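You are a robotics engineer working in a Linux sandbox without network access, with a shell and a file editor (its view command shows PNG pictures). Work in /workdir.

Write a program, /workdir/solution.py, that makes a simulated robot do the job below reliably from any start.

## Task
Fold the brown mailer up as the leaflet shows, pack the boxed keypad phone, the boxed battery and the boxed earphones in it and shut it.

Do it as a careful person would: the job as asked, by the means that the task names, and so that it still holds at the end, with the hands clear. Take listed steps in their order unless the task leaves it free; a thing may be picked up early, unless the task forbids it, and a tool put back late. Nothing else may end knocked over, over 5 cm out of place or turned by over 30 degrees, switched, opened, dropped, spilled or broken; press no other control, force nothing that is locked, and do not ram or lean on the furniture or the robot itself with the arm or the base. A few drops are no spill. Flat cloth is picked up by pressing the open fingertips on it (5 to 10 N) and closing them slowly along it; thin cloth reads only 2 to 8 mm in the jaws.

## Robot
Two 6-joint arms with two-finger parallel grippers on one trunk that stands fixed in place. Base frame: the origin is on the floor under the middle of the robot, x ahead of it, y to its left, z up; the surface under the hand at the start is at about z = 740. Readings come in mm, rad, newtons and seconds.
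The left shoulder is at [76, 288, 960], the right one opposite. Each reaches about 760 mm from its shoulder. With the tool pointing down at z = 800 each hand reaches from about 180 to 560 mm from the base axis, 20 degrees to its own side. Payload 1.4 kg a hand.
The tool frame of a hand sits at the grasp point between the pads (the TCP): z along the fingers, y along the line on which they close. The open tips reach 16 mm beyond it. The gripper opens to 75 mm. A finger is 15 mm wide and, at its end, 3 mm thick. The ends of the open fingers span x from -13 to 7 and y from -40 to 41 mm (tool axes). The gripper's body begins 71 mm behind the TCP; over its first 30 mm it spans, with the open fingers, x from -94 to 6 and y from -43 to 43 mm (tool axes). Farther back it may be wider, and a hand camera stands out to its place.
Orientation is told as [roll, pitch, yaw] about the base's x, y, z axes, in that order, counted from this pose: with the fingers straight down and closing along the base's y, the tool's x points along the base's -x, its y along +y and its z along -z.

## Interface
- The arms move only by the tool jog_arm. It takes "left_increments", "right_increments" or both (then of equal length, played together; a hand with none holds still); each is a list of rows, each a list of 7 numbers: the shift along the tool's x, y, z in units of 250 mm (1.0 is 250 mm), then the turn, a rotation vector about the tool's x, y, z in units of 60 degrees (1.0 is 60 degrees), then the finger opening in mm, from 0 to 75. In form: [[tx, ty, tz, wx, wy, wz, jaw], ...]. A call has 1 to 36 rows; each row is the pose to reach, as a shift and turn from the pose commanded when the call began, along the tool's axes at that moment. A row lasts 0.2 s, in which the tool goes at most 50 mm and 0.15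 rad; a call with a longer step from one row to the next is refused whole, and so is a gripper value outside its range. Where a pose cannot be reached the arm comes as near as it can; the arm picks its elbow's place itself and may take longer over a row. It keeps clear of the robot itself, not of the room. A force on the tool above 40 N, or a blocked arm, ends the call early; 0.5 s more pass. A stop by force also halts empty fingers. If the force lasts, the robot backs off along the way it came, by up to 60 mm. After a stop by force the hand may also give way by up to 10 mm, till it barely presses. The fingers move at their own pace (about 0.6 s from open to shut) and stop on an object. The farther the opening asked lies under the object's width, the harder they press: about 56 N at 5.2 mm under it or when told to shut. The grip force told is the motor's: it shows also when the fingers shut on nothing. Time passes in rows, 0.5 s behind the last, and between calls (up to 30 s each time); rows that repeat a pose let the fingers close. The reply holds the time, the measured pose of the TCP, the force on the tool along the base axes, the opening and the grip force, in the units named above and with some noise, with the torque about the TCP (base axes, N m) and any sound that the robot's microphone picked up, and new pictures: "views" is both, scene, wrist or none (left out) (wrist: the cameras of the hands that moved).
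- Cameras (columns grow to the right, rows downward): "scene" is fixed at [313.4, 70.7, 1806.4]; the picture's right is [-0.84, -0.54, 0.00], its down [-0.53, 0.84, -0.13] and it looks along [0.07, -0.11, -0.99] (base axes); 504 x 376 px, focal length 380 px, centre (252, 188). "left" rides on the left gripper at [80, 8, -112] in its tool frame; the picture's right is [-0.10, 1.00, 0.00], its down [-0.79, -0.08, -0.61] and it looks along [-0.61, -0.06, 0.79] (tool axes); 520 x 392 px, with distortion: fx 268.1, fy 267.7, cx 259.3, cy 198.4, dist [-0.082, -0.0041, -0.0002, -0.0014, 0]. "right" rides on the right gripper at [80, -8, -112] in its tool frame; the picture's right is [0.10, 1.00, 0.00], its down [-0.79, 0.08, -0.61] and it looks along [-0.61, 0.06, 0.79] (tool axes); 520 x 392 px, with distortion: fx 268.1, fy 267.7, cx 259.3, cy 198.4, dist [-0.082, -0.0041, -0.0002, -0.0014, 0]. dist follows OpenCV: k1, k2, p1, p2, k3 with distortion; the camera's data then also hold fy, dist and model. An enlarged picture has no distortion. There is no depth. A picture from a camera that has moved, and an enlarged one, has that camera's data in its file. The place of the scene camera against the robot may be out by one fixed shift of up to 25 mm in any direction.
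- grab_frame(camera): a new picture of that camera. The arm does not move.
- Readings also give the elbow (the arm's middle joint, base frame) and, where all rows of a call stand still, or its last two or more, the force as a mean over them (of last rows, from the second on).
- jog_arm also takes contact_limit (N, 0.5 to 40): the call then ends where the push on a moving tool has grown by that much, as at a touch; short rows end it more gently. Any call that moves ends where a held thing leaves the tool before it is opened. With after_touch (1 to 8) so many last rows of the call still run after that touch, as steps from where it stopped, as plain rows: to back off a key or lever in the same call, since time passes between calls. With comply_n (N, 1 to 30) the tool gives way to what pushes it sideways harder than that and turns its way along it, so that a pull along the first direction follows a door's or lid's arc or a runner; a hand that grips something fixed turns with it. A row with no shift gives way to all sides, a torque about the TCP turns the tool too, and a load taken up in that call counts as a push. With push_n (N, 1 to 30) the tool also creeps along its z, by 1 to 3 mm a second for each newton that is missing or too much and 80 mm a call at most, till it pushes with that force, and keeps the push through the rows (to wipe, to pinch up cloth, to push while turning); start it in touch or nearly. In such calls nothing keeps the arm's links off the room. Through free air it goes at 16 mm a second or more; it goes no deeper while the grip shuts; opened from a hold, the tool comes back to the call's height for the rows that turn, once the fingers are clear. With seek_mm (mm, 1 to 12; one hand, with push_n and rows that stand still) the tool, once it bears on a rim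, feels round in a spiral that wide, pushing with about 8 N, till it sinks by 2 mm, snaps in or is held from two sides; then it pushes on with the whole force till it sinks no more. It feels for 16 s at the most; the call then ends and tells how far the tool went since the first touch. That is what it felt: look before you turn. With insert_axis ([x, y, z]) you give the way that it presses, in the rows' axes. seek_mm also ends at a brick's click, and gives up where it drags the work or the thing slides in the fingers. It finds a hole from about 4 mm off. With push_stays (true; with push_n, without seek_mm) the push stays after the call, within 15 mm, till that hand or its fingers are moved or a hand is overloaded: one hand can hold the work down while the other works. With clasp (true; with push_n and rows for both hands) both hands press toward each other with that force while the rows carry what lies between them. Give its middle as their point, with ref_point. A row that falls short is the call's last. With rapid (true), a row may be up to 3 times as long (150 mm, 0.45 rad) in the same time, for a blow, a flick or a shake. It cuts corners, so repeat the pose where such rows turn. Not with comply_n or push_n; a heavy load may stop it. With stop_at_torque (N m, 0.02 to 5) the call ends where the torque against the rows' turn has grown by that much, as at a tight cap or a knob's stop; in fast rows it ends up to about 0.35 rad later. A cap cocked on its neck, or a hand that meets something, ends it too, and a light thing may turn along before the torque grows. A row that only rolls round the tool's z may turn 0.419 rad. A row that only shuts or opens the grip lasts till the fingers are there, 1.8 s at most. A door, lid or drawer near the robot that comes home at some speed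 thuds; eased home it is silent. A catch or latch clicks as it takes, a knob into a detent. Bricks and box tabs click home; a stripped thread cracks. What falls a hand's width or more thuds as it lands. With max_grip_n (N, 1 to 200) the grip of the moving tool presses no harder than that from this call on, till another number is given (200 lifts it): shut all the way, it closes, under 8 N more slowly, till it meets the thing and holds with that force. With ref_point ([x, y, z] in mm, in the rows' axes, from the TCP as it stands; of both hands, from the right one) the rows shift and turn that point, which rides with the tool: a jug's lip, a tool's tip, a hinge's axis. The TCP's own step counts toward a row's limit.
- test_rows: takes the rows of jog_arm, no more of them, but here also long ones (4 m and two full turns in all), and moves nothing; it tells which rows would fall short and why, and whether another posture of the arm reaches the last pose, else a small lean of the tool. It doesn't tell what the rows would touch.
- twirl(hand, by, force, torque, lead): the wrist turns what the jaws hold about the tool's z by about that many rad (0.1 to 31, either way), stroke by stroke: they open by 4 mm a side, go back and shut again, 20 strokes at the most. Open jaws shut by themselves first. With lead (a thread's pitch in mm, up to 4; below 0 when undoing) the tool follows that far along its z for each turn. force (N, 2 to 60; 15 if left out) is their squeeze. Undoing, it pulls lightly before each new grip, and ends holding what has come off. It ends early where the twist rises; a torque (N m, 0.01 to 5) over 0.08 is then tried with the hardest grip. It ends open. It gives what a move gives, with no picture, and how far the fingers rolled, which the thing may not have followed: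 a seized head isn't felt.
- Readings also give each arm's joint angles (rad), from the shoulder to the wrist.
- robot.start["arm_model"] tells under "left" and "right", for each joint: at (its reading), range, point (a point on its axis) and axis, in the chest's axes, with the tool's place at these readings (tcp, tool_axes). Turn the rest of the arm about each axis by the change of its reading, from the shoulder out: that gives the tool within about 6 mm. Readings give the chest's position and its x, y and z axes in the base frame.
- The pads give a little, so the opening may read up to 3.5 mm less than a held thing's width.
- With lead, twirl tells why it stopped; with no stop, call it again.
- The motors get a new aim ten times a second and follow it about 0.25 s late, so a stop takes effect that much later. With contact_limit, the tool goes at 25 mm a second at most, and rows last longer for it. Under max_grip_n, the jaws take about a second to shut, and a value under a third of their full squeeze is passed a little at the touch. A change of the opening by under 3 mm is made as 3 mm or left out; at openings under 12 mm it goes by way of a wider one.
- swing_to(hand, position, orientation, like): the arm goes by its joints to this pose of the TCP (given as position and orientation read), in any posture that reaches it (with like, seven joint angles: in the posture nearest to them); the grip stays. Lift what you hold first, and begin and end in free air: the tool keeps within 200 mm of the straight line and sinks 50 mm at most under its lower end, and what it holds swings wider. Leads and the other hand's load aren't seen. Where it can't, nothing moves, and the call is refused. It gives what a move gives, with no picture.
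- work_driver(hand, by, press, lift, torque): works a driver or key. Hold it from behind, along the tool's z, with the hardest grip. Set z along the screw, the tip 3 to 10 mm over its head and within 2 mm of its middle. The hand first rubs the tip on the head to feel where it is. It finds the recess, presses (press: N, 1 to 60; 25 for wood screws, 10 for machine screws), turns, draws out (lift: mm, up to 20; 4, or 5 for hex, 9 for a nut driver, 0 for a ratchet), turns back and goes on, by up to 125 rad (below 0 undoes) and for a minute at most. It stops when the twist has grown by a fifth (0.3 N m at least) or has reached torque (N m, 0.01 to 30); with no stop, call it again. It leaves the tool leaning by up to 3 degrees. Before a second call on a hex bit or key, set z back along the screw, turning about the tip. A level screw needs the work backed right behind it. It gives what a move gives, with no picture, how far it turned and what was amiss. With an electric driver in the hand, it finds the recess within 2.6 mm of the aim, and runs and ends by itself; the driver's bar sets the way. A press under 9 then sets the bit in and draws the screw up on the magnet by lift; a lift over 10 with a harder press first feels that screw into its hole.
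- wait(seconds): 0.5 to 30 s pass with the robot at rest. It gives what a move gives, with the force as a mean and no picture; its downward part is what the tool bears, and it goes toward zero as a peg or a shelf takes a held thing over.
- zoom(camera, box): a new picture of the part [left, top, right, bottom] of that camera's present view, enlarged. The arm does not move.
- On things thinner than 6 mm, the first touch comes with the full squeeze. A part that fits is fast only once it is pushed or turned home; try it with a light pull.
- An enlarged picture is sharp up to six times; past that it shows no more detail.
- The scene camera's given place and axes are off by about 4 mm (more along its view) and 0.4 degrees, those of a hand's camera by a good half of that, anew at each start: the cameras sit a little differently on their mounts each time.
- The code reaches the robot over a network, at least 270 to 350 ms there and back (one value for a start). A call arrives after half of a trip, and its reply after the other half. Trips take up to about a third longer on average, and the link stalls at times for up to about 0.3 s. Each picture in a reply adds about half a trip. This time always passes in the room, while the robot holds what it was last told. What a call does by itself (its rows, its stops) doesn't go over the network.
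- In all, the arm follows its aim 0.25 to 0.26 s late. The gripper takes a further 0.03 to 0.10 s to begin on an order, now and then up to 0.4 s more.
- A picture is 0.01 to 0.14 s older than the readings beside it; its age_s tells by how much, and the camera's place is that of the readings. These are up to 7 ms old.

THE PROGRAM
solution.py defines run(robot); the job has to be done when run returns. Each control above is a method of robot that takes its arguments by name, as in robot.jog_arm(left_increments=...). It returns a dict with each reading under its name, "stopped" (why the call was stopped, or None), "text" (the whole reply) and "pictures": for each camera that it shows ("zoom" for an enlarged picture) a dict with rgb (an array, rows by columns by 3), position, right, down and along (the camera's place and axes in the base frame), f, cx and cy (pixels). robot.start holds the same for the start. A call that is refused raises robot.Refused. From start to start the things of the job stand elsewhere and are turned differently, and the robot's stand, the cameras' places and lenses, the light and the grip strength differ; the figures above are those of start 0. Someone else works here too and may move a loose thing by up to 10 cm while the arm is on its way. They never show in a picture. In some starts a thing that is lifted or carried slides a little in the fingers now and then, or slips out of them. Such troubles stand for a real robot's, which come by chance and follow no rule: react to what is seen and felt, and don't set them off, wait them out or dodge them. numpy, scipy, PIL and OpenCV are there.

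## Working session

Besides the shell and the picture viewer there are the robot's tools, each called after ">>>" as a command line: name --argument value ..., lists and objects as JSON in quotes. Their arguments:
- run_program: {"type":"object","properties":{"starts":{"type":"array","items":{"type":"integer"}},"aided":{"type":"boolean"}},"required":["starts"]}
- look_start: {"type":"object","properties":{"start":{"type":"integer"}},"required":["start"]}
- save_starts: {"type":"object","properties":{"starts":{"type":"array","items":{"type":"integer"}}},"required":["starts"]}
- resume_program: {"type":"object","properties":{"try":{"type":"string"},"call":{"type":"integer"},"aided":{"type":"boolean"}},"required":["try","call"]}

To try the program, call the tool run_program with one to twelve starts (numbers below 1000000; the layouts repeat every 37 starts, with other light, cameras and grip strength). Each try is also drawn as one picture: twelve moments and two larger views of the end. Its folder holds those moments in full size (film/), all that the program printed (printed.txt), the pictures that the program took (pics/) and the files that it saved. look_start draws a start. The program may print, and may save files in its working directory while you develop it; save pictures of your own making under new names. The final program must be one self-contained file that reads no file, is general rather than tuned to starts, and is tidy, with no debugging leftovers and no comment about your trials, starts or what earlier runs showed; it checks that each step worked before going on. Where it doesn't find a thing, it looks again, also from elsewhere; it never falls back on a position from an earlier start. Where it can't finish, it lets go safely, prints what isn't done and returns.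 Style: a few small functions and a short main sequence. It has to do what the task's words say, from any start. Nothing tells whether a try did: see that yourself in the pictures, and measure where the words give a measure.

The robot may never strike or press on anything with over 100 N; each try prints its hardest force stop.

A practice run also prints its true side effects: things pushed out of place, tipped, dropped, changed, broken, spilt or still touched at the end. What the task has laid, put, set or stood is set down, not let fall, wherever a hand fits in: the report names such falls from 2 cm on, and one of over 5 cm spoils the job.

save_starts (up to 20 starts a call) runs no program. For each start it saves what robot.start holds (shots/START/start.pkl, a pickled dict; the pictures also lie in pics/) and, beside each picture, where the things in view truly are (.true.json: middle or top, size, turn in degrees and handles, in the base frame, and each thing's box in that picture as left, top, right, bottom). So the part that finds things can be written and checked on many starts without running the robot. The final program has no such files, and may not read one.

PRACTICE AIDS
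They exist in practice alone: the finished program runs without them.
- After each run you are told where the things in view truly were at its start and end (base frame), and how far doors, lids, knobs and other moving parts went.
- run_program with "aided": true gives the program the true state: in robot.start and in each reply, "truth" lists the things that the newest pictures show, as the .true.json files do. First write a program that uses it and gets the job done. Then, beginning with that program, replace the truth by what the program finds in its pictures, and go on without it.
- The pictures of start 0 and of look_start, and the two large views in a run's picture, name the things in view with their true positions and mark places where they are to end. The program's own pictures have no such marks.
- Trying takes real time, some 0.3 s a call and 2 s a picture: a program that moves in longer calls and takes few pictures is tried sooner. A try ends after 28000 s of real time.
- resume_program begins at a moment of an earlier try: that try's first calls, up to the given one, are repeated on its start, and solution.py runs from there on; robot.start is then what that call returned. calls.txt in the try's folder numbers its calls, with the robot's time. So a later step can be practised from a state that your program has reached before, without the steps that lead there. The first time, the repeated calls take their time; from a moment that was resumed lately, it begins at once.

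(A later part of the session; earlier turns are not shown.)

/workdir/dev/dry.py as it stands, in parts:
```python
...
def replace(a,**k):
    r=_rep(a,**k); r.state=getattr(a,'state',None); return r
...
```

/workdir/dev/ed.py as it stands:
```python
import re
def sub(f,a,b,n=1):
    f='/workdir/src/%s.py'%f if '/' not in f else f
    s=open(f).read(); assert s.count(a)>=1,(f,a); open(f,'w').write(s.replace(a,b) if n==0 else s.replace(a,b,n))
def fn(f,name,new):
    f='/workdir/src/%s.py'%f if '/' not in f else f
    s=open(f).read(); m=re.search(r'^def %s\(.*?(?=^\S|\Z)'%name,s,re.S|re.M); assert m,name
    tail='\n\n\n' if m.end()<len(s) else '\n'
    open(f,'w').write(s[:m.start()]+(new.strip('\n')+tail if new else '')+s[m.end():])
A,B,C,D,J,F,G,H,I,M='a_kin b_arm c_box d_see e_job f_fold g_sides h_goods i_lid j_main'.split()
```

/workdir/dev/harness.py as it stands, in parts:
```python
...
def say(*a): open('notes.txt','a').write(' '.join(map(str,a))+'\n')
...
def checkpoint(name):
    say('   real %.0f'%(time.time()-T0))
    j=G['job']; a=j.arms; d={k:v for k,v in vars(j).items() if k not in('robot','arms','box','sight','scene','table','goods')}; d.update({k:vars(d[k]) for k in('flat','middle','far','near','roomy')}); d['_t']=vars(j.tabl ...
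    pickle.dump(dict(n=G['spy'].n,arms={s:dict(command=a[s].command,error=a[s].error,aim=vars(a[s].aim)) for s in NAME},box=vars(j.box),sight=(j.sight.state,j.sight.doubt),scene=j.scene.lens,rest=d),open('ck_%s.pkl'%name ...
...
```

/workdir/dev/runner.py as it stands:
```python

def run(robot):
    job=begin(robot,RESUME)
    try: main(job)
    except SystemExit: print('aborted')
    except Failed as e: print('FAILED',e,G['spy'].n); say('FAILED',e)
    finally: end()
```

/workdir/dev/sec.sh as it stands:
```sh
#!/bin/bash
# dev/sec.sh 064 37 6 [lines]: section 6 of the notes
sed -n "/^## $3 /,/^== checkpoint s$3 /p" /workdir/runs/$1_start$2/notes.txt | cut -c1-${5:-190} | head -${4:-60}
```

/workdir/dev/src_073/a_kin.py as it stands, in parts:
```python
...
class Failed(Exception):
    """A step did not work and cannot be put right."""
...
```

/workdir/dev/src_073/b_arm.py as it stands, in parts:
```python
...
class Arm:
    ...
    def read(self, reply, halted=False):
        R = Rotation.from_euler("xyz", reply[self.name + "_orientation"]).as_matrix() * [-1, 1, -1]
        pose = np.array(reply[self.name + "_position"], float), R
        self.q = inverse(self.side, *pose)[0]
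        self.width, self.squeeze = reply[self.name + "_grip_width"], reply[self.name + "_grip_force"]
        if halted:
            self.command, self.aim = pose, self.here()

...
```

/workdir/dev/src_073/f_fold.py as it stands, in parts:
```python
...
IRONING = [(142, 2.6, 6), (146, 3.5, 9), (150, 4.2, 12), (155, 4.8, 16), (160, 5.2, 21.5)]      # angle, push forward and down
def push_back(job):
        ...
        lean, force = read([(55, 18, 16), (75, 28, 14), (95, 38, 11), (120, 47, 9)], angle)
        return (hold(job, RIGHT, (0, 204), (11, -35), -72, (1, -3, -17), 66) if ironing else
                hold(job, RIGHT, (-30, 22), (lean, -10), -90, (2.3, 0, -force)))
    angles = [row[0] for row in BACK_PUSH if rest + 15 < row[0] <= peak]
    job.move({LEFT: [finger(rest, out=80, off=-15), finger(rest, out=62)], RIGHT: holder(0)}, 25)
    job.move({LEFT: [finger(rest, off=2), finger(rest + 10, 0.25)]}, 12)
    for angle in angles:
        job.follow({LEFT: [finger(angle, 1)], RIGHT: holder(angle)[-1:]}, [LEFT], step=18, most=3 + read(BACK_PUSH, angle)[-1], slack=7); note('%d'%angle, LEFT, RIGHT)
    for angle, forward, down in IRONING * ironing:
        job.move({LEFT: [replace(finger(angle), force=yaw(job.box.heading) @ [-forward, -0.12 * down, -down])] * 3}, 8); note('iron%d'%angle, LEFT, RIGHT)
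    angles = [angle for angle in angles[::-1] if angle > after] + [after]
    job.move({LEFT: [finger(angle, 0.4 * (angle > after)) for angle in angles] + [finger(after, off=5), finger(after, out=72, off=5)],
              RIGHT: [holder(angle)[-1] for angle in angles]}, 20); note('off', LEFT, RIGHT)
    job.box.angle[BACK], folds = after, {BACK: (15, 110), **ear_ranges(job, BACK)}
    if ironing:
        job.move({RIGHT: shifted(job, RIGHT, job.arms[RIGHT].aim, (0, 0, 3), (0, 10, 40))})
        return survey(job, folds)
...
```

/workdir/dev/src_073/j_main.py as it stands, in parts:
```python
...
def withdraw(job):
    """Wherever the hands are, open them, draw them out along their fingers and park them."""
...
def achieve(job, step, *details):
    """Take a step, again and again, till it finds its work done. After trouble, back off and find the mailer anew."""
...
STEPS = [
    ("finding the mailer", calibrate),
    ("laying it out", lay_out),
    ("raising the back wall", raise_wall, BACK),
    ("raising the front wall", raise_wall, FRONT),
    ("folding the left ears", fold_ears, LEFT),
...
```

>>> run_program --starts '[306,310,207,210,208]' --aided true

```text
start 306: the program ran to its end; ended at 474 s after 223 calls; force stops 0; side effects: post mailer left dust is still touched; post mailer right inner is still touched; picture: runs/073_start306/film.png
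truly, at the start (base frame, mm): brown mailer middle [437.0, -60.0, 741.0], turned -99.0 degrees; boxed keypad phone middle [359.0, 304.0, 749.0], turned -42.0 degrees; brown mailer inside top [441.0, -61.0, 743.0], turned -99.0 degrees; boxed battery middle [348.0, -367.0, 748.0], turned -27.0 degrees; boxed earphones middle [518.0, -336.0, 748.0], turned 117.0 degrees; brown mailer right inner wall middle [406.0, -257.0, 741.0], turned to 0.0 degrees (shut 90.0, open 0.0); brown mailer right wall top middle [411.0, -223.0, 741.0], turned to 0.0 degrees (shut 90.0, open 0.0); brown mailer right outer wall middle [417.0, -189.0, 741.0], turned to -0.0 degrees (shut 90.0, open 0.0); brown mailer right front ear middle [330.0, -166.0, 741.0], turned to -0.0 degrees (shut 90.0, open 0.0); brown mailer left front ear middle [368.0, 73.0, 741.0], turned to -0.0 degrees (shut 90.0, open 0.0); brown mailer front wall middle [348.0, -46.0, 741.0], turned to 0.0 degrees (shut 90.0, open 0.0); brown mailer right back ear middle [506.0, -194.0, 741.0], turned to 0.0 degrees (shut 90.0, open 0.0); brown mailer left outer wall middle [457.0, 68.0, 741.0], turned to -0.0 degrees (shut 90.0, open 0.0); brown mailer left wall top middle [463.0, 103.0, 741.0], turned to 0.0 degrees (shut 90.0, open 0.0); brown mailer left inner wall middle [468.0, 137.0, 741.0], turned to 0.0 degrees (shut 90.0, open 0.0); brown mailer back wall middle [527.0, -74.0, 741.0], turned to -0.0 degrees (shut 90.0, open 0.0)
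truly, at the end (base frame, mm): brown mailer middle [400.0, 9.0, 742.0], turned -84.0 degrees; boxed keypad phone middle [325.0, 395.0, 749.0], turned 0.0 degrees; brown mailer inside top [404.0, 10.0, 743.0], turned -84.0 degrees; boxed battery middle [348.0, -367.0, 748.0], turned -27.0 degrees; boxed earphones middle [518.0, -336.0, 748.0], turned 117.0 degrees; brown mailer left lid wing middle [386.0, 119.0, 845.0], turned to 1.6 degrees (shut 90.0, open 0.0); brown mailer right inner wall middle [420.0, -189.0, 741.0], turned to 0.1 degrees (shut 90.0, open 0.0); brown mailer right wall top middle [416.0, -155.0, 741.0], turned to -0.1 degrees (shut 90.0, open 0.0); brown mailer right outer wall middle [413.0, -120.0, 742.0], turned to -0.0 degrees (shut 90.0, open 0.0); brown mailer left back ear middle [432.0, 134.0, 768.0], turned to -0.1 degrees (shut 90.0, open 0.0); brown mailer right back ear middle [456.0, -107.0, 768.0], turned to -1.4 degrees (shut 90.0, open 0.0); brown mailer left outer wall middle [388.0, 139.0, 742.0], turned to 0.3 degrees (shut 90.0, open 0.0); brown mailer left wall top middle [384.0, 174.0, 742.0], turned to -0.1 degrees (shut 90.0, open 0.0); brown mailer lid middle [398.0, 9.0, 845.0], turned to 1.8 degrees (shut 90.0, open 0.0); brown mailer right front ear middle [323.0, -120.0, 742.0], turned to 1.0 degrees (shut 90.0, open 0.0); brown mailer right lid wing middle [408.0, -101.0, 846.0], turned to 0.0 degrees (shut 90.0, open 0.0)
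truly, parts that move: brown mailer right inner wall turns from 90 (shut) to 0 (open) degrees: 0 at the start, -0.1 to 0.3 on the way, 0.1 at the end; brown mailer right wall top turns from 90 (shut) to 0 (open) degrees: 0 at the start, -0.2 to 0.3 on the way, -0.1 at the end; brown mailer right outer wall turns from 90 (shut) to 0 (open) degrees: -0 at the start, -0.8 to 1.4 on the way, -0 at the end; brown mailer right front ear turns from 90 (shut) to 0 (open) degrees: -0 at the start, -0 to 1.3 on the way, 1 at the end; brown mailer left front ear turns from 90 (shut) to 0 (open) degrees: -0 at the start, -0 to 0.3 on the way, 0.2 at the end; brown mailer front wall turns from 90 (shut) to 0 (open) degrees: 0 at the start, 0 to 0.2 on the way, 0.2 at the end; brown mailer right back ear turns from 90 (shut) to 0 (open) degrees: 0 at the start, -7 to 0 on the way, -1.4 at the end; brown mailer left outer wall turns from 90 (shut) to 0 (open) degrees: -0 at the start, -5.7 to 0.3 on the way, 0.3 at the end
Trouble: can't multiply sequence by non-int of type 'numpy.bool'
Trouble: can't multiply sequence by non-int of type 'numpy.bool'
Trouble: can't multiply sequence by non-int of type 'numpy.bool'
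Trouble: can't multiply sequence by non-int of type 'numpy.bool'
Trouble: can't multiply sequence by non-int of type 'numpy.bool'
aborted

start 310: the program ran to its end; ended at 483 s after 220 calls; force stops 1, the hardest at 40 N; side effects: none; picture: runs/073_start310/film.png
truly, at the start (base frame, mm): brown mailer middle [466.0, 16.0, 741.0], turned -60.0 degrees; boxed keypad phone middle [370.0, 388.0, 749.0], turned 108.0 degrees; brown mailer inside top [470.0, 18.0, 743.0], turned -60.0 degrees; boxed battery middle [566.0, -305.0, 748.0], turned 0.0 degrees; boxed earphones middle [605.0, -218.0, 748.0], turned -90.0 degrees; brown mailer left front ear middle [329.0, 77.0, 741.0], turned to -0.0 degrees (shut 90.0, open 0.0); brown mailer left wall top middle [384.0, 159.0, 741.0], turned to 0.0 degrees (shut 90.0, open 0.0); brown mailer left inner wall middle [367.0, 189.0, 741.0], turned to 0.0 degrees (shut 90.0, open 0.0); brown mailer left outer wall middle [402.0, 129.0, 741.0], turned to -0.0 degrees (shut 90.0, open 0.0); brown mailer right front ear middle [449.0, -134.0, 741.0], turned to -0.0 degrees (shut 90.0, open 0.0); brown mailer front wall middle [388.0, -29.0, 741.0], turned to 0.0 degrees (shut 90.0, open 0.0); brown mailer left back ear middle [483.0, 165.0, 741.0], turned to 0.0 degrees (shut 90.0, open 0.0); brown mailer right outer wall middle [531.0, -97.0, 741.0], turned to -0.0 degrees (shut 90.0, open 0.0); brown mailer right wall top middle [548.0, -127.0, 741.0], turned to 0.0 degrees (shut 90.0, open 0.0); brown mailer right inner wall middle [565.0, -157.0, 741.0], turned to 0.0 degrees (shut 90.0, open 0.0); brown mailer back wall middle [545.0, 61.0, 741.0], turned to -0.0 degrees (shut 90.0,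 open 0.0)
truly, at the end (base frame, mm): brown mailer middle [398.0, 1.0, 742.0], turned -83.0 degrees; boxed keypad phone middle [384.0, 396.0, 749.0], turned 1.0 degrees; brown mailer inside top [402.0, 2.0, 743.0], turned -83.0 degrees; boxed battery middle [561.0, -317.0, 748.0], turned 8.0 degrees; boxed earphones middle [468.0, -331.0, 748.0], turned -180.0 degrees; brown mailer right wall top middle [416.0, -163.0, 742.0], turned to 0.1 degrees (shut 90.0, open 0.0); brown mailer right lid wing middle [494.0, -99.0, 860.0], turned to 0.0 degrees (shut 90.0, open 0.0); brown mailer right inner wall middle [420.0, -197.0, 742.0], turned to 0.1 degrees (shut 90.0, open 0.0); brown mailer right outer wall middle [412.0, -128.0, 742.0], turned to -0.1 degrees (shut 90.0, open 0.0); brown mailer right back ear middle [477.0, -112.0, 771.0], turned to -1.2 degrees (shut 90.0, open 0.0); brown mailer right front ear middle [323.0, -129.0, 743.0], turned to 1.0 degrees (shut 90.0, open 0.0); brown mailer left inner wall middle [375.0, 199.0, 742.0], turned to 0.1 degrees (shut 90.0, open 0.0); brown mailer left lid wing middle [467.0, 120.0, 860.0], turned to 3.2 degrees (shut 90.0, open 0.0); brown mailer left wall top middle [379.0, 165.0, 742.0], turned to 0.2 degrees (shut 90.0, open 0.0); brown mailer left outer wall middle [383.0, 130.0, 742.0], turned to 0.2 degrees (shut 90.0, open 0.0); brown mailer left back ear middle [448.0, 129.0, 771.0], turned to 2.1 degrees (shut 90.0, open 0.0)
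truly, parts that move: brown mailer left front ear turns from 90 (shut) to 0 (open) degrees: -0 at the start, -0 to 0.2 on the way, 0.1 at the end; brown mailer left wall top turns from 90 (shut) to 0 (open) degrees: 0 at the start, -0.2 to 3.6 on the way, 0.2 at the end; brown mailer left inner wall turns from 90 (shut) to 0 (open) degrees: 0 at the start, 0 to 1.1 on the way, 0.1 at the end; brown mailer left outer wall turns from 90 (shut) to 0 (open) degrees: -0 at the start, -5.1 to 0.3 on the way, 0.2 at the end; brown mailer right front ear turns from 90 (shut) to 0 (open) degrees: -0 at the start, -0 to 1.3 on the way, 1 at the end; brown mailer front wall turns from 90 (shut) to 0 (open) degrees: 0 at the start, 0 to 1.6 on the way, 1 at the end; brown mailer left back ear turns from 90 (shut) to 0 (open) degrees: 0 at the start, -5.3 to 31.9 on the way, 2.1 at the end; brown mailer right outer wall turns from 90 (shut) to 0 (open) degrees: -0 at the start, -0.8 to 1.3 on the way, -0.1 at the end
Trouble: an arm met something unforeseen
Trouble: can't multiply sequence by non-int of type 'numpy.bool'
Trouble: can't multiply sequence by non-int of type 'numpy.bool'
Trouble: can't multiply sequence by non-int of type 'numpy.bool'
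Trouble: can't multiply sequence by non-int of type 'numpy.bool'
aborted

start 207: the program ran to its end; ended at 458 s after 210 calls; force stops 0; side effects: post mailer right inner is still touched; picture: runs/073_start207/film.png
truly, at the start (base frame, mm): brown mailer middle [397.0, -42.0, 741.0], turned 46.0 degrees; boxed keypad phone middle [347.0, 306.0, 749.0], turned 130.0 degrees; brown mailer inside top [395.0, -39.0, 743.0], turned 46.0 degrees; boxed battery middle [596.0, -214.0, 748.0], turned 29.0 degrees; boxed earphones middle [441.0, -424.0, 748.0], turned -127.0 degrees; brown mailer left inner wall middle [260.0, -186.0, 741.0], turned to 0.0 degrees (shut 90.0, open 0.0); brown mailer left front ear middle [378.0, -191.0, 741.0], turned to -0.0 degrees (shut 90.0, open 0.0); brown mailer left wall top middle [283.0, -161.0, 741.0], turned to 0.0 degrees (shut 90.0, open 0.0); brown mailer lid middle [268.0, 82.0, 741.0], turned to -0.0 degrees (shut 90.0, open 0.0); brown mailer left outer wall middle [307.0, -136.0, 741.0], turned to -0.0 degrees (shut 90.0, open 0.0); brown mailer back wall middle [332.0, 21.0, 741.0], turned to -0.0 degrees (shut 90.0, open 0.0); brown mailer left lid wing middle [191.0, 3.0, 741.0], turned to 0.0 degrees (shut 90.0, open 0.0); brown mailer tuck flap middle [206.0, 141.0, 741.0], turned to -0.0 degrees (shut 90.0, open 0.0); brown mailer left back ear middle [249.0, -68.0, 741.0], turned to 0.0 degrees (shut 90.0, open 0.0); brown mailer right lid wing middle [344.0, 162.0, 741.0], turned to 0.0 degrees (shut 90.0, open 0.0); brown mailer right back ear middle [417.0, 107.0, 741.0], turned to 0.0 degrees (shut 90.0, open 0.0)
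truly, at the end (base frame, mm): brown mailer middle [371.0, -4.0, 742.0], turned -84.0 degrees; boxed keypad phone middle [341.0, 368.0, 749.0], turned -180.0 degrees; brown mailer inside top [375.0, -4.0, 743.0], turned -84.0 degrees; boxed battery middle [597.0, -216.0, 748.0], turned 34.0 degrees; boxed earphones middle [441.0, -424.0, 748.0], turned -127.0 degrees; brown mailer right inner wall middle [393.0, -202.0, 741.0], turned to 0.3 degrees (shut 90.0, open 0.0); brown mailer right wall top middle [389.0, -168.0, 741.0], turned to 0.3 degrees (shut 90.0, open 0.0); brown mailer right outer wall middle [385.0, -134.0, 742.0], turned to -0.8 degrees (shut 90.0, open 0.0); brown mailer right back ear middle [449.0, -118.0, 772.0], turned to -1.4 degrees (shut 90.0, open 0.0); brown mailer right front ear middle [295.0, -135.0, 743.0], turned to 1.0 degrees (shut 90.0, open 0.0); brown mailer right lid wing middle [463.0, -105.0, 861.0], turned to 0.1 degrees (shut 90.0, open 0.0); brown mailer back wall middle [436.0, 3.0, 773.0], turned to 79.0 degrees (shut 90.0, open 0.0); brown mailer front wall middle [281.0, -14.0, 742.0], turned to 0.1 degrees (shut 90.0, open 0.0); brown mailer left inner wall middle [349.0, 194.0, 742.0], turned to 0.1 degrees (shut 90.0, open 0.0); brown mailer lid middle [451.0, 5.0, 860.0], turned to 1.3 degrees (shut 90.0, open 0.0); brown mailer left wall top middle [353.0, 159.0, 742.0], turned to -0.1 degrees (shut 90.0, open 0.0)
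truly, parts that move: brown mailer left inner wall turns from 90 (shut) to 0 (open) degrees: 0 at the start, 0 to 1.1 on the way, 0.1 at the end; brown mailer left front ear turns from 90 (shut) to 0 (open) degrees: -0 at the start, -0 to 0.3 on the way, 0.3 at the end; brown mailer left wall top turns from 90 (shut) to 0 (open) degrees: 0 at the start, -0.2 to 4 on the way, -0.1 at the end; brown mailer lid turns from 90 (shut) to 0 (open) degrees: -0 at the start, -0.3 to 8.6 on the way, 1.3 at the end; brown mailer left outer wall turns from 90 (shut) to 0 (open) degrees: -0 at the start, -5.6 to 0.4 on the way, 0.3 at the end; brown mailer back wall turns from 90 (shut) to 0 (open) degrees: -0 at the start, -0 to 139 on the way, 79 at the end; brown mailer left lid wing turns from 90 (shut) to 0 (open) degrees: 0 at the start, 0 to 14 on the way, 1.5 at the end; brown mailer tuck flap turns from 90 (shut) to 0 (open) degrees: -0 at the start, -0 to 0.3 on the way, 0.2 at the end
Trouble: can't multiply sequence by non-int of type 'numpy.bool'
Trouble: can't multiply sequence by non-int of type 'numpy.bool'
Trouble: can't multiply sequence by non-int of type 'numpy.bool'
Trouble: can't multiply sequence by non-int of type 'numpy.bool'
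Trouble: can't multiply sequence by non-int of type 'numpy.bool'
aborted

start 210: the program ran to its end; ended at 449 s after 215 calls; force stops 0; side effects: post mailer left dust is still touched; post mailer right inner is still touched; picture: runs/073_start210/film.png
truly, at the start (base frame, mm): brown mailer middle [378.0, -311.0, 741.0], turned -159.0 degrees; boxed keypad phone middle [667.0, -74.0, 749.0], turned -38.0 degrees; brown mailer inside top [379.0, -315.0, 743.0], turned -159.0 degrees; boxed battery middle [143.0, -520.0, 748.0], turned -139.0 degrees; boxed earphones middle [254.0, -584.0, 748.0], turned -12.0 degrees; brown mailer right outer wall middle [257.0, -358.0, 741.0], turned to -0.0 degrees (shut 90.0, open 0.0); brown mailer right back ear middle [298.0, -438.0, 741.0], turned to 0.0 degrees (shut 90.0, open 0.0); brown mailer right wall top middle [224.0, -371.0, 741.0], turned to 0.0 degrees (shut 90.0, open 0.0); brown mailer back wall middle [411.0, -395.0, 741.0], turned to -0.0 degrees (shut 90.0, open 0.0); brown mailer right inner wall middle [192.0, -384.0, 741.0], turned to 0.0 degrees (shut 90.0, open 0.0); brown mailer right front ear middle [233.0, -272.0, 741.0], turned to -0.0 degrees (shut 90.0, open 0.0); brown mailer front wall middle [345.0, -227.0, 741.0], turned to 0.0 degrees (shut 90.0, open 0.0); brown mailer right lid wing middle [341.0, -519.0, 741.0], turned to 0.0 degrees (shut 90.0, open 0.0); brown mailer lid middle [443.0, -478.0, 741.0], turned to -0.0 degrees (shut 90.0, open 0.0); brown mailer left front ear middle [458.0, -184.0, 741.0], turned to -0.0 degrees (shut 90.0, open 0.0); brown mailer left back ear middle [523.0, -350.0, 741.0], turned to 0.0 degrees (shut 90.0, open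 0.0)
truly, at the end (base frame, mm): brown mailer middle [448.0, -154.0, 742.0], turned -79.0 degrees; boxed keypad phone middle [442.0, -664.0, 749.0], turned -1.0 degrees; brown mailer inside top [452.0, -153.0, 743.0], turned -79.0 degrees; boxed battery middle [143.0, -520.0, 748.0], turned -139.0 degrees; brown mailer left lid wing middle [422.0, -46.0, 845.0], turned to 1.7 degrees (shut 90.0, open 0.0); brown mailer right inner wall middle [487.0, -349.0, 741.0], turned to 0.1 degrees (shut 90.0, open 0.0); brown mailer right wall top middle [480.0, -315.0, 741.0], turned to -0.1 degrees (shut 90.0, open 0.0); brown mailer right outer wall middle [473.0, -281.0, 741.0], turned to -0.0 degrees (shut 90.0, open 0.0); brown mailer left back ear middle [468.0, -26.0, 768.0], turned to -1.0 degrees (shut 90.0, open 0.0); brown mailer right back ear middle [514.0, -264.0, 767.0], turned to 1.8 degrees (shut 90.0, open 0.0); brown mailer left outer wall middle [422.0, -26.0, 742.0], turned to 0.3 degrees (shut 90.0, open 0.0); brown mailer lid middle [445.0, -154.0, 845.0], turned to 1.9 degrees (shut 90.0, open 0.0); brown mailer left wall top middle [416.0, 8.0, 742.0], turned to 0.0 degrees (shut 90.0, open 0.0); brown mailer right front ear middle [384.0, -290.0, 742.0], turned to 0.9 degrees (shut 90.0, open 0.0); brown mailer right lid wing middle [466.0, -263.0, 845.0], turned to 0.2 degrees (shut 90.0, open 0.0); brown mailer left inner wall middle [409.0, 42.0, 742.0], turned to -0.0 degrees (shut 90.0, open 0.0)
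truly, parts that move: brown mailer right outer wall turns from 90 (shut) to 0 (open) degrees: -0 at the start, -5.2 to 1 on the way, -0 at the end; brown mailer right back ear turns from 90 (shut) to 0 (open) degrees: 0 at the start, -5 to 32.5 on the way, 1.8 at the end; brown mailer right wall top turns from 90 (shut) to 0 (open) degrees: 0 at the start, -0.3 to 2.2 on the way, -0.1 at the end; brown mailer back wall turns from 90 (shut) to 0 (open) degrees: -0 at the start, -0 to 138 on the way, 90 at the end; brown mailer right inner wall turns from 90 (shut) to 0 (open) degrees: 0 at the start, 0 to 1.8 on the way, 0.1 at the end; brown mailer right front ear turns from 90 (shut) to 0 (open) degrees: -0 at the start, -0 to 1 on the way, 0.9 at the end; brown mailer front wall turns from 90 (shut) to 0 (open) degrees: 0 at the start, 0 to 0.1 on the way, 0.1 at the end; brown mailer right lid wing turns from 90 (shut) to 0 (open) degrees: 0 at the start, 0 to 0.2 on the way, 0.2 at the end
Trouble: can't multiply sequence by non-int of type 'numpy.bool'
Trouble: can't multiply sequence by non-int of type 'numpy.bool'
aborted

start 208: the program ran to its end; ended at 483 s after 221 calls; force stops 0; side effects: none; picture: runs/073_start208/film.png
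truly, at the start (base frame, mm): brown mailer middle [359.0, -262.0, 741.0], turned -81.0 degrees; boxed keypad phone middle [713.0, -169.0, 749.0], turned -18.0 degrees; brown mailer inside top [363.0, -262.0, 743.0], turned -81.0 degrees; boxed battery middle [143.0, -497.0, 748.0], turned -4.0 degrees; boxed earphones middle [306.0, -545.0, 748.0], turned -2.0 degrees; brown mailer right front ear middle [289.0, -396.0, 741.0], turned to -0.0 degrees (shut 90.0, open 0.0); brown mailer right outer wall middle [379.0, -391.0, 741.0], turned to -0.0 degrees (shut 90.0, open 0.0); brown mailer left inner wall middle [329.0, -65.0, 741.0], turned to -0.0 degrees (shut 90.0, open 0.0); brown mailer right wall top middle [384.0, -425.0, 741.0], turned to 0.0 degrees (shut 90.0, open 0.0); brown mailer right inner wall middle [389.0, -459.0, 741.0], turned to 0.0 degrees (shut 90.0, open 0.0); brown mailer left wall top middle [334.0, -99.0, 741.0], turned to -0.0 degrees (shut 90.0, open 0.0); brown mailer left front ear middle [253.0, -156.0, 741.0], turned to -0.0 degrees (shut 90.0, open 0.0); brown mailer left outer wall middle [339.0, -134.0, 741.0], turned to -0.0 degrees (shut 90.0, open 0.0); brown mailer front wall middle [270.0, -276.0, 741.0], turned to 0.0 degrees (shut 90.0, open 0.0); brown mailer right back ear middle [465.0, -369.0, 741.0], turned to 0.0 degrees (shut 90.0, open 0.0); brown mailer left back ear middle [429.0, -129.0, 741.0], turned to 0.0 degrees (shut 90.0, open 0.0)
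truly, at the end (base frame, mm): brown mailer middle [416.0, -115.0, 741.0], turned -70.0 degrees; boxed keypad phone middle [591.0, -436.0, 749.0], turned 45.0 degrees; brown mailer inside top [420.0, -114.0, 743.0], turned -70.0 degrees; boxed battery middle [143.0, -497.0, 748.0], turned -4.0 degrees; boxed earphones middle [306.0, -545.0, 748.0], turned -2.0 degrees; brown mailer right inner wall middle [485.0, -302.0, 742.0], turned to 0.2 degrees (shut 90.0, open 0.0); brown mailer right wall top middle [473.0, -270.0, 742.0], turned to -0.3 degrees (shut 90.0, open 0.0); brown mailer right outer wall middle [461.0, -237.0, 742.0], turned to 0.0 degrees (shut 90.0, open 0.0); brown mailer left outer wall middle [371.0, 7.0, 741.0], turned to -0.0 degrees (shut 90.0, open 0.0); brown mailer back wall middle [479.0, -92.0, 772.0], turned to 75.1 degrees (shut 90.0, open 0.0); brown mailer right front ear middle [374.0, -260.0, 742.0], turned to 1.0 degrees (shut 90.0, open 0.0); brown mailer left back ear middle [437.0, 22.0, 771.0], turned to -1.1 degrees (shut 90.0, open 0.0); brown mailer front wall middle [331.0, -146.0, 742.0], turned to 0.6 degrees (shut 90.0, open 0.0); brown mailer left front ear middle [290.0, -32.0, 742.0], turned to -0.0 degrees (shut 90.0, open 0.0); brown mailer right back ear middle [518.0, -206.0, 771.0], turned to 6.1 degrees (shut 90.0, open 0.0); brown mailer left wall top middle [359.0, 40.0, 741.0], turned to -0.1 degrees (shut 90.0, open 0.0)
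truly, parts that move: brown mailer right front ear turns from 90 (shut) to 0 (open) degrees: -0 at the start, -0 to 8.1 on the way, 1 at the end; brown mailer right outer wall turns from 90 (shut) to 0 (open) degrees: -0 at the start, -8.8 to 8.7 on the way, 0 at the end; brown mailer left inner wall turns from 90 (shut) to 0 (open) degrees: -0 at the start, -0.1 to -0 on the way, -0.1 at the end; brown mailer right wall top turns from 90 (shut) to 0 (open) degrees: 0 at the start, -0.3 to 3.4 on the way, -0.3 at the end; brown mailer right inner wall turns from 90 (shut) to 0 (open) degrees: 0 at the start, 0 to 3.3 on the way, 0.2 at the end; brown mailer left wall top turns from 90 (shut) to 0 (open) degrees: -0 at the start, -0.1 to -0 on the way, -0.1 at the end; brown mailer left front ear turns from 90 (shut) to 0 (open) degrees: -0 at the start, -0 to -0 on the way, -0 at the end; brown mailer left outer wall turns from 90 (shut) to 0 (open) degrees: -0 at the start, -0.8 to 1.4 on the way, -0 at the end
Trouble: can't multiply sequence by non-int of type 'numpy.bool'
Trouble: can't multiply sequence by non-int of type 'numpy.bool'
Trouble: can't multiply sequence by non-int of type 'numpy.bool'
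Trouble: can't multiply sequence by non-int of type 'numpy.bool'
aborted
```

```bash
cd /workdir/dev; cat > /tmp/e.py <<'E'
from ed import *
sub(F,"in IRONING * ironing:","in IRONING if ironing else ():")
E
PYTHONPATH=. python /tmp/e.py; cd ..; for s in 306 310 207 210 208; do grep "checkpoint s1" runs/073_start$s/notes.txt; done; cat > dev/x37.py <<'E'

def main(job):
    for n,(name,*step) in enumerate(STEPS):
        if 2<=n<=2:
            say('##',n,name)
            if not achieve(job,*step):
                withdraw(job); raise Failed(name)
            checkpoint('s%d'%n)
    print(open('notes.txt').read())
LIMIT=240
def run0(robot):
    import glob
    for f in glob.glob('/workdir/runs/073_start*/ck_s1.pkl'):
        n=pickle.load(open(f,'rb'))['n']; L=[r for r in pickle.load(open(f.replace('ck_s1','log'),'rb')) if r['n']==n]
        if abs(L[0]['time']-robot.start['time'])<0.3: return (f.split('/')[3],'s1')
E
sed -i 's/job=begin(robot,RESUME)/job=begin(robot,run0(robot) if "run0" in globals() else RESUME)/' dev/runner.py; ./mk x37; python - <<'E'
import pickle,glob
for f in glob.glob('/workdir/runs/073_start*/ck_s1.pkl'):
    n=pickle.load(open(f,'rb'))['n']; L=[r for r in pickle.load(open(f.replace('ck_s1','log'),'rb')) if r['n']==n]; print(f,n,L[0].get('time'),list(L[0])[:6])
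E
grep -n "^4[0-9] \|^5[0-9] " runs/073_start306/calls.txt | tr '\n' ';'; dev/sec.sh 073 306 2 60 200 | head -40
```

```text
== checkpoint s1 40 t=0
== checkpoint s1 74 t=0
== checkpoint s1 44 t=0
== checkpoint s1 114 t=0
== checkpoint s1 42 t=0
/workdir/runs/073_start210/ck_s1.pkl 114 None ['stopped', 'text', '1.36 times; it has an f, cx and cy of its own', 'truth', 'n']
/workdir/runs/073_start208/ck_s1.pkl 42 None ['stopped', 'text', '1.36 times; it has an f, cx and cy of its own', 'truth', 'n']
/workdir/runs/073_start310/ck_s1.pkl 74 None ['stopped', 'text', '1.38 times; it has an f, cx and cy of its own', 'truth', 'n']
/workdir/runs/073_start207/ck_s1.pkl 44 None ['stopped', 'text', '1.36 times; it has an f, cx and cy of its own', 'truth', 'n']
/workdir/runs/073_start306/ck_s1.pkl 40 None ['stopped', 'text', '1.48 times; it has an f, cx and cy of its own', 'truth', 'n']
40:40 91.2 s zoom;41:41 95.0 s jog_arm;42:42 100.0 s jog_arm;43:43 105.2 s jog_arm;44:44 109.0 s jog_arm;45:45 113.9 s jog_arm;46:46 118.0 s jog_arm;47:47 120.5 s jog_arm;48:48 124.5 s jog_arm;49:49 129.1 s jog_arm;50:50 131.7 s jog_arm;51:51 134.0 s jog_arm;52:52 137.0 s jog_arm;53:53 140.9 s jog_arm;54:54 144.6 s jog_arm;55:55 146.0 s jog_arm;56:56 147.3 s jog_arm;57:57 148.6 s jog_arm;58:58 149.8 s jog_arm;59:59 150.9 s jog_arm;## 2 raising the back wall
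41  see 507 (404.2 -10.8) -1.1 /(415 -10) -1 bac=-0.0/None
44  see 507 (401.4 5.0) 1.5 /(412 7) 1 bac=0.0/None
51  see 199 (402.4 4.9) 1.2 /(412 6) 1 beL=8.5/9.0
55 3 l(113 92 11) F(0.1 -2.9 4.1) w75.0 g1 M(415 5) h0 t0 beL=31.7 bac=7.8
63 pried l(84 91 46) F(-5.7 -4.6 3.0) w75.0 g1 M(414 6) h0 t0 beL=23.6 bac=62
65  see 128 (403.4 3.9) 0.2 /(414 6) 0 bac=24.2/24.4 beL=13.5/14.7
68  see 424 (402.9 4.7) 0.4 /(414 6) 0 bac=24.1/None
74 55 l(144 109 94) F(-1.4 -0.7 0.9) r(-34 26 2) F(1.9 0.2 -14.6) M(415 5) h0 t0 wL=10.6 beL=14.7 bac=48.4 lid=3
77 75 l(103 108 118) F(-3.0 -0.6 0.7) r(-33 26 2) F(2.6 -0.2 -13.0)  bac=67.7 lid=5.6
80 95 l(51 109 128) F(-1.5 -0.6 -0.4) r(-34 26 3) F(3.4 -0.5 -10.9)  wL=7 bac=92.2
84 122 l(-3 107 109) F(-2.1 -0.2 -1.2) r(-32 26 5) F(3.4 -0.5 -9.6) M(415 5) h0 t1 wL=9.2 bac=117.5 lid=8.3 feR=1.3 oR=1.4 oL=-5.7 rL=4
84 TROUBLE can't multiply sequence by non-int of type 'numpy.bool' @raise_wall:1138 push_back:1075 l(-3 107 109) F(-2.1 -0.2 -1.2) r(-32 26 5) F(3.4 -0.5 -9.6)  
94  see 216 (404.3 1.8) -0.1 /(415 5) 0 
94 found 216 M(415 5) h0 t0 rL=1.2 oL=0.2 beL=12.1 wL=0.9
95  see 333 (404.6 3.4) -0.2 /(415 5) 0 bac=58.0/None
99 75 l(96 108 118) F(-0.3 -0.7 -0.2) r(-3 205 2) F(0.4 -2.4 -14.9) w65.6 g0 M(415 5) h0 t1 wL=2.6 lid=0.6 bac=74.2
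102 95 l(54 107 129) F(-1.2 0.1 -0.2) r(-3 205 2) F(0.4 -2.4 -14.9) w65.6 g0 M(415 5) h0 t0 oR=-0 lid=1.7
106 122 l(-1 109 110) F(-1.3 -0.4 -1.2) r(-3 205 2) F(0.4 -2.4 -14.9) w65.6 g0 M(415 5) h0 t1 wL=5 oR=1.3 oL=-5 rL=2.3 lid=4.5
110 132 l(-1 67 71) F(-1.0 0.2 -1.4) r(-3 205 2) F(0.4 -2.4 -14.9) w65.6 g0  wL=1.4 beL=3.1 oL=-2.1 bac=132.3
115 142 l(24 27 37) F(-0.8 -2.9 -6.3) r(-3 205 2) F(0.4 -2.4 -14.9) w65.8 g0 M(415 5) h0 t0 bac=138.5 lid=1.3 beL=-7.1 beR=-7 oL=0
115 TROUBLE can't multiply sequence by non-int of type 'numpy.bool' @raise_wall:1138 push_back:1075 l(24 27 37) F(-0.8 -2.9 -6.3) r(-3 205 2) F(0.4 -2.4 -14.9) w65.8 g0  
125  see 217 (398.0 2.4) 2.1 /(409 6) 2 
125 found 217 M(409 6) h2 t0 beL=0.4
126  see 287 (398.3 3.4) 2.1 /(409 6) 2 bac=77.6/None
131 95 l(50 109 123) F(-0.3 -0.4 -0.1) r(-4 203 2) F(0.7 -2.3 -14.1) w65.6 g0  beR=-1
135 122 l(-1 109 109) F(-1.0 0.1 -0.4) r(-4 203 2) F(0.6 -2.2 -13.9) w65.6 g0  
139 132 l(-1 68 72) F(-0.9 -0.1 -1.4) r(-4 203 2) F(0.6 -2.2 -14.0) w65.6 g0  bac=132.1
143 142 l(22 30 39) F(-0.9 -3.4 -7.5) r(-4 203 2) F(0.6 -2.2 -14.0) w65.6 g0  bac=138.2 beL=-6.4 beR=-6.3
143 TROUBLE can't multiply sequence by non-int of type 'numpy.bool' @raise_wall:1138 push_back:1075 l(22 30 39) F(-0.9 -3.4 -7.5) r(-4 203 2) F(0.6 -2.2 -14.0) w65.6 g0  
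153  see 331 (384.8 1.9) 5.5 /(398 5) 5 
153 found 331 M(398 5) h5 t0 beL=0.4
154  see 295 (387.3 2.2) 5.5 /(398 5) 5 bac=79.2/None
159 95 l(49 108 124) F(-0.3 1.0 0.4) r(-3 205 2) F(0.6 -2.7 -15.1) w66.2 g0  beR=-1.2
163 122 l(-3 109 110) F(-0.7 -0.4 -0.7) r(-3 205 2) F(0.6 -2.7 -15.1) w66.2 g0  
167 132 l(3 68 73) F(-0.8 -0.0 -1.3) r(-3 205 2) F(0.5 -2.6 -15.0) w66.2 g0  bac=129.9
171 142 l(22 28 38) F(-1.3 -2.7 -6.3) r(-3 205 2) F(0.5 -2.6 -15.1) w66.2 g0 M(398 5) h6 t0 bac=138.2 beL=-6.6 beR=-6.5
171 TROUBLE can't multiply sequence by non-int of type 'numpy.bool' @raise_wall:1138 push_back:1075 l(22 28 38) F(-1.3 -2.7 -6.3) r(-3 205 2) F(0.5 -2.6 -15.1) w66.2 g0  
181  see 330 (380.7 2.3) 7.0 /(393 5) 7 
181 found 330 M(393 5) h7 t0 beL=0.1
```

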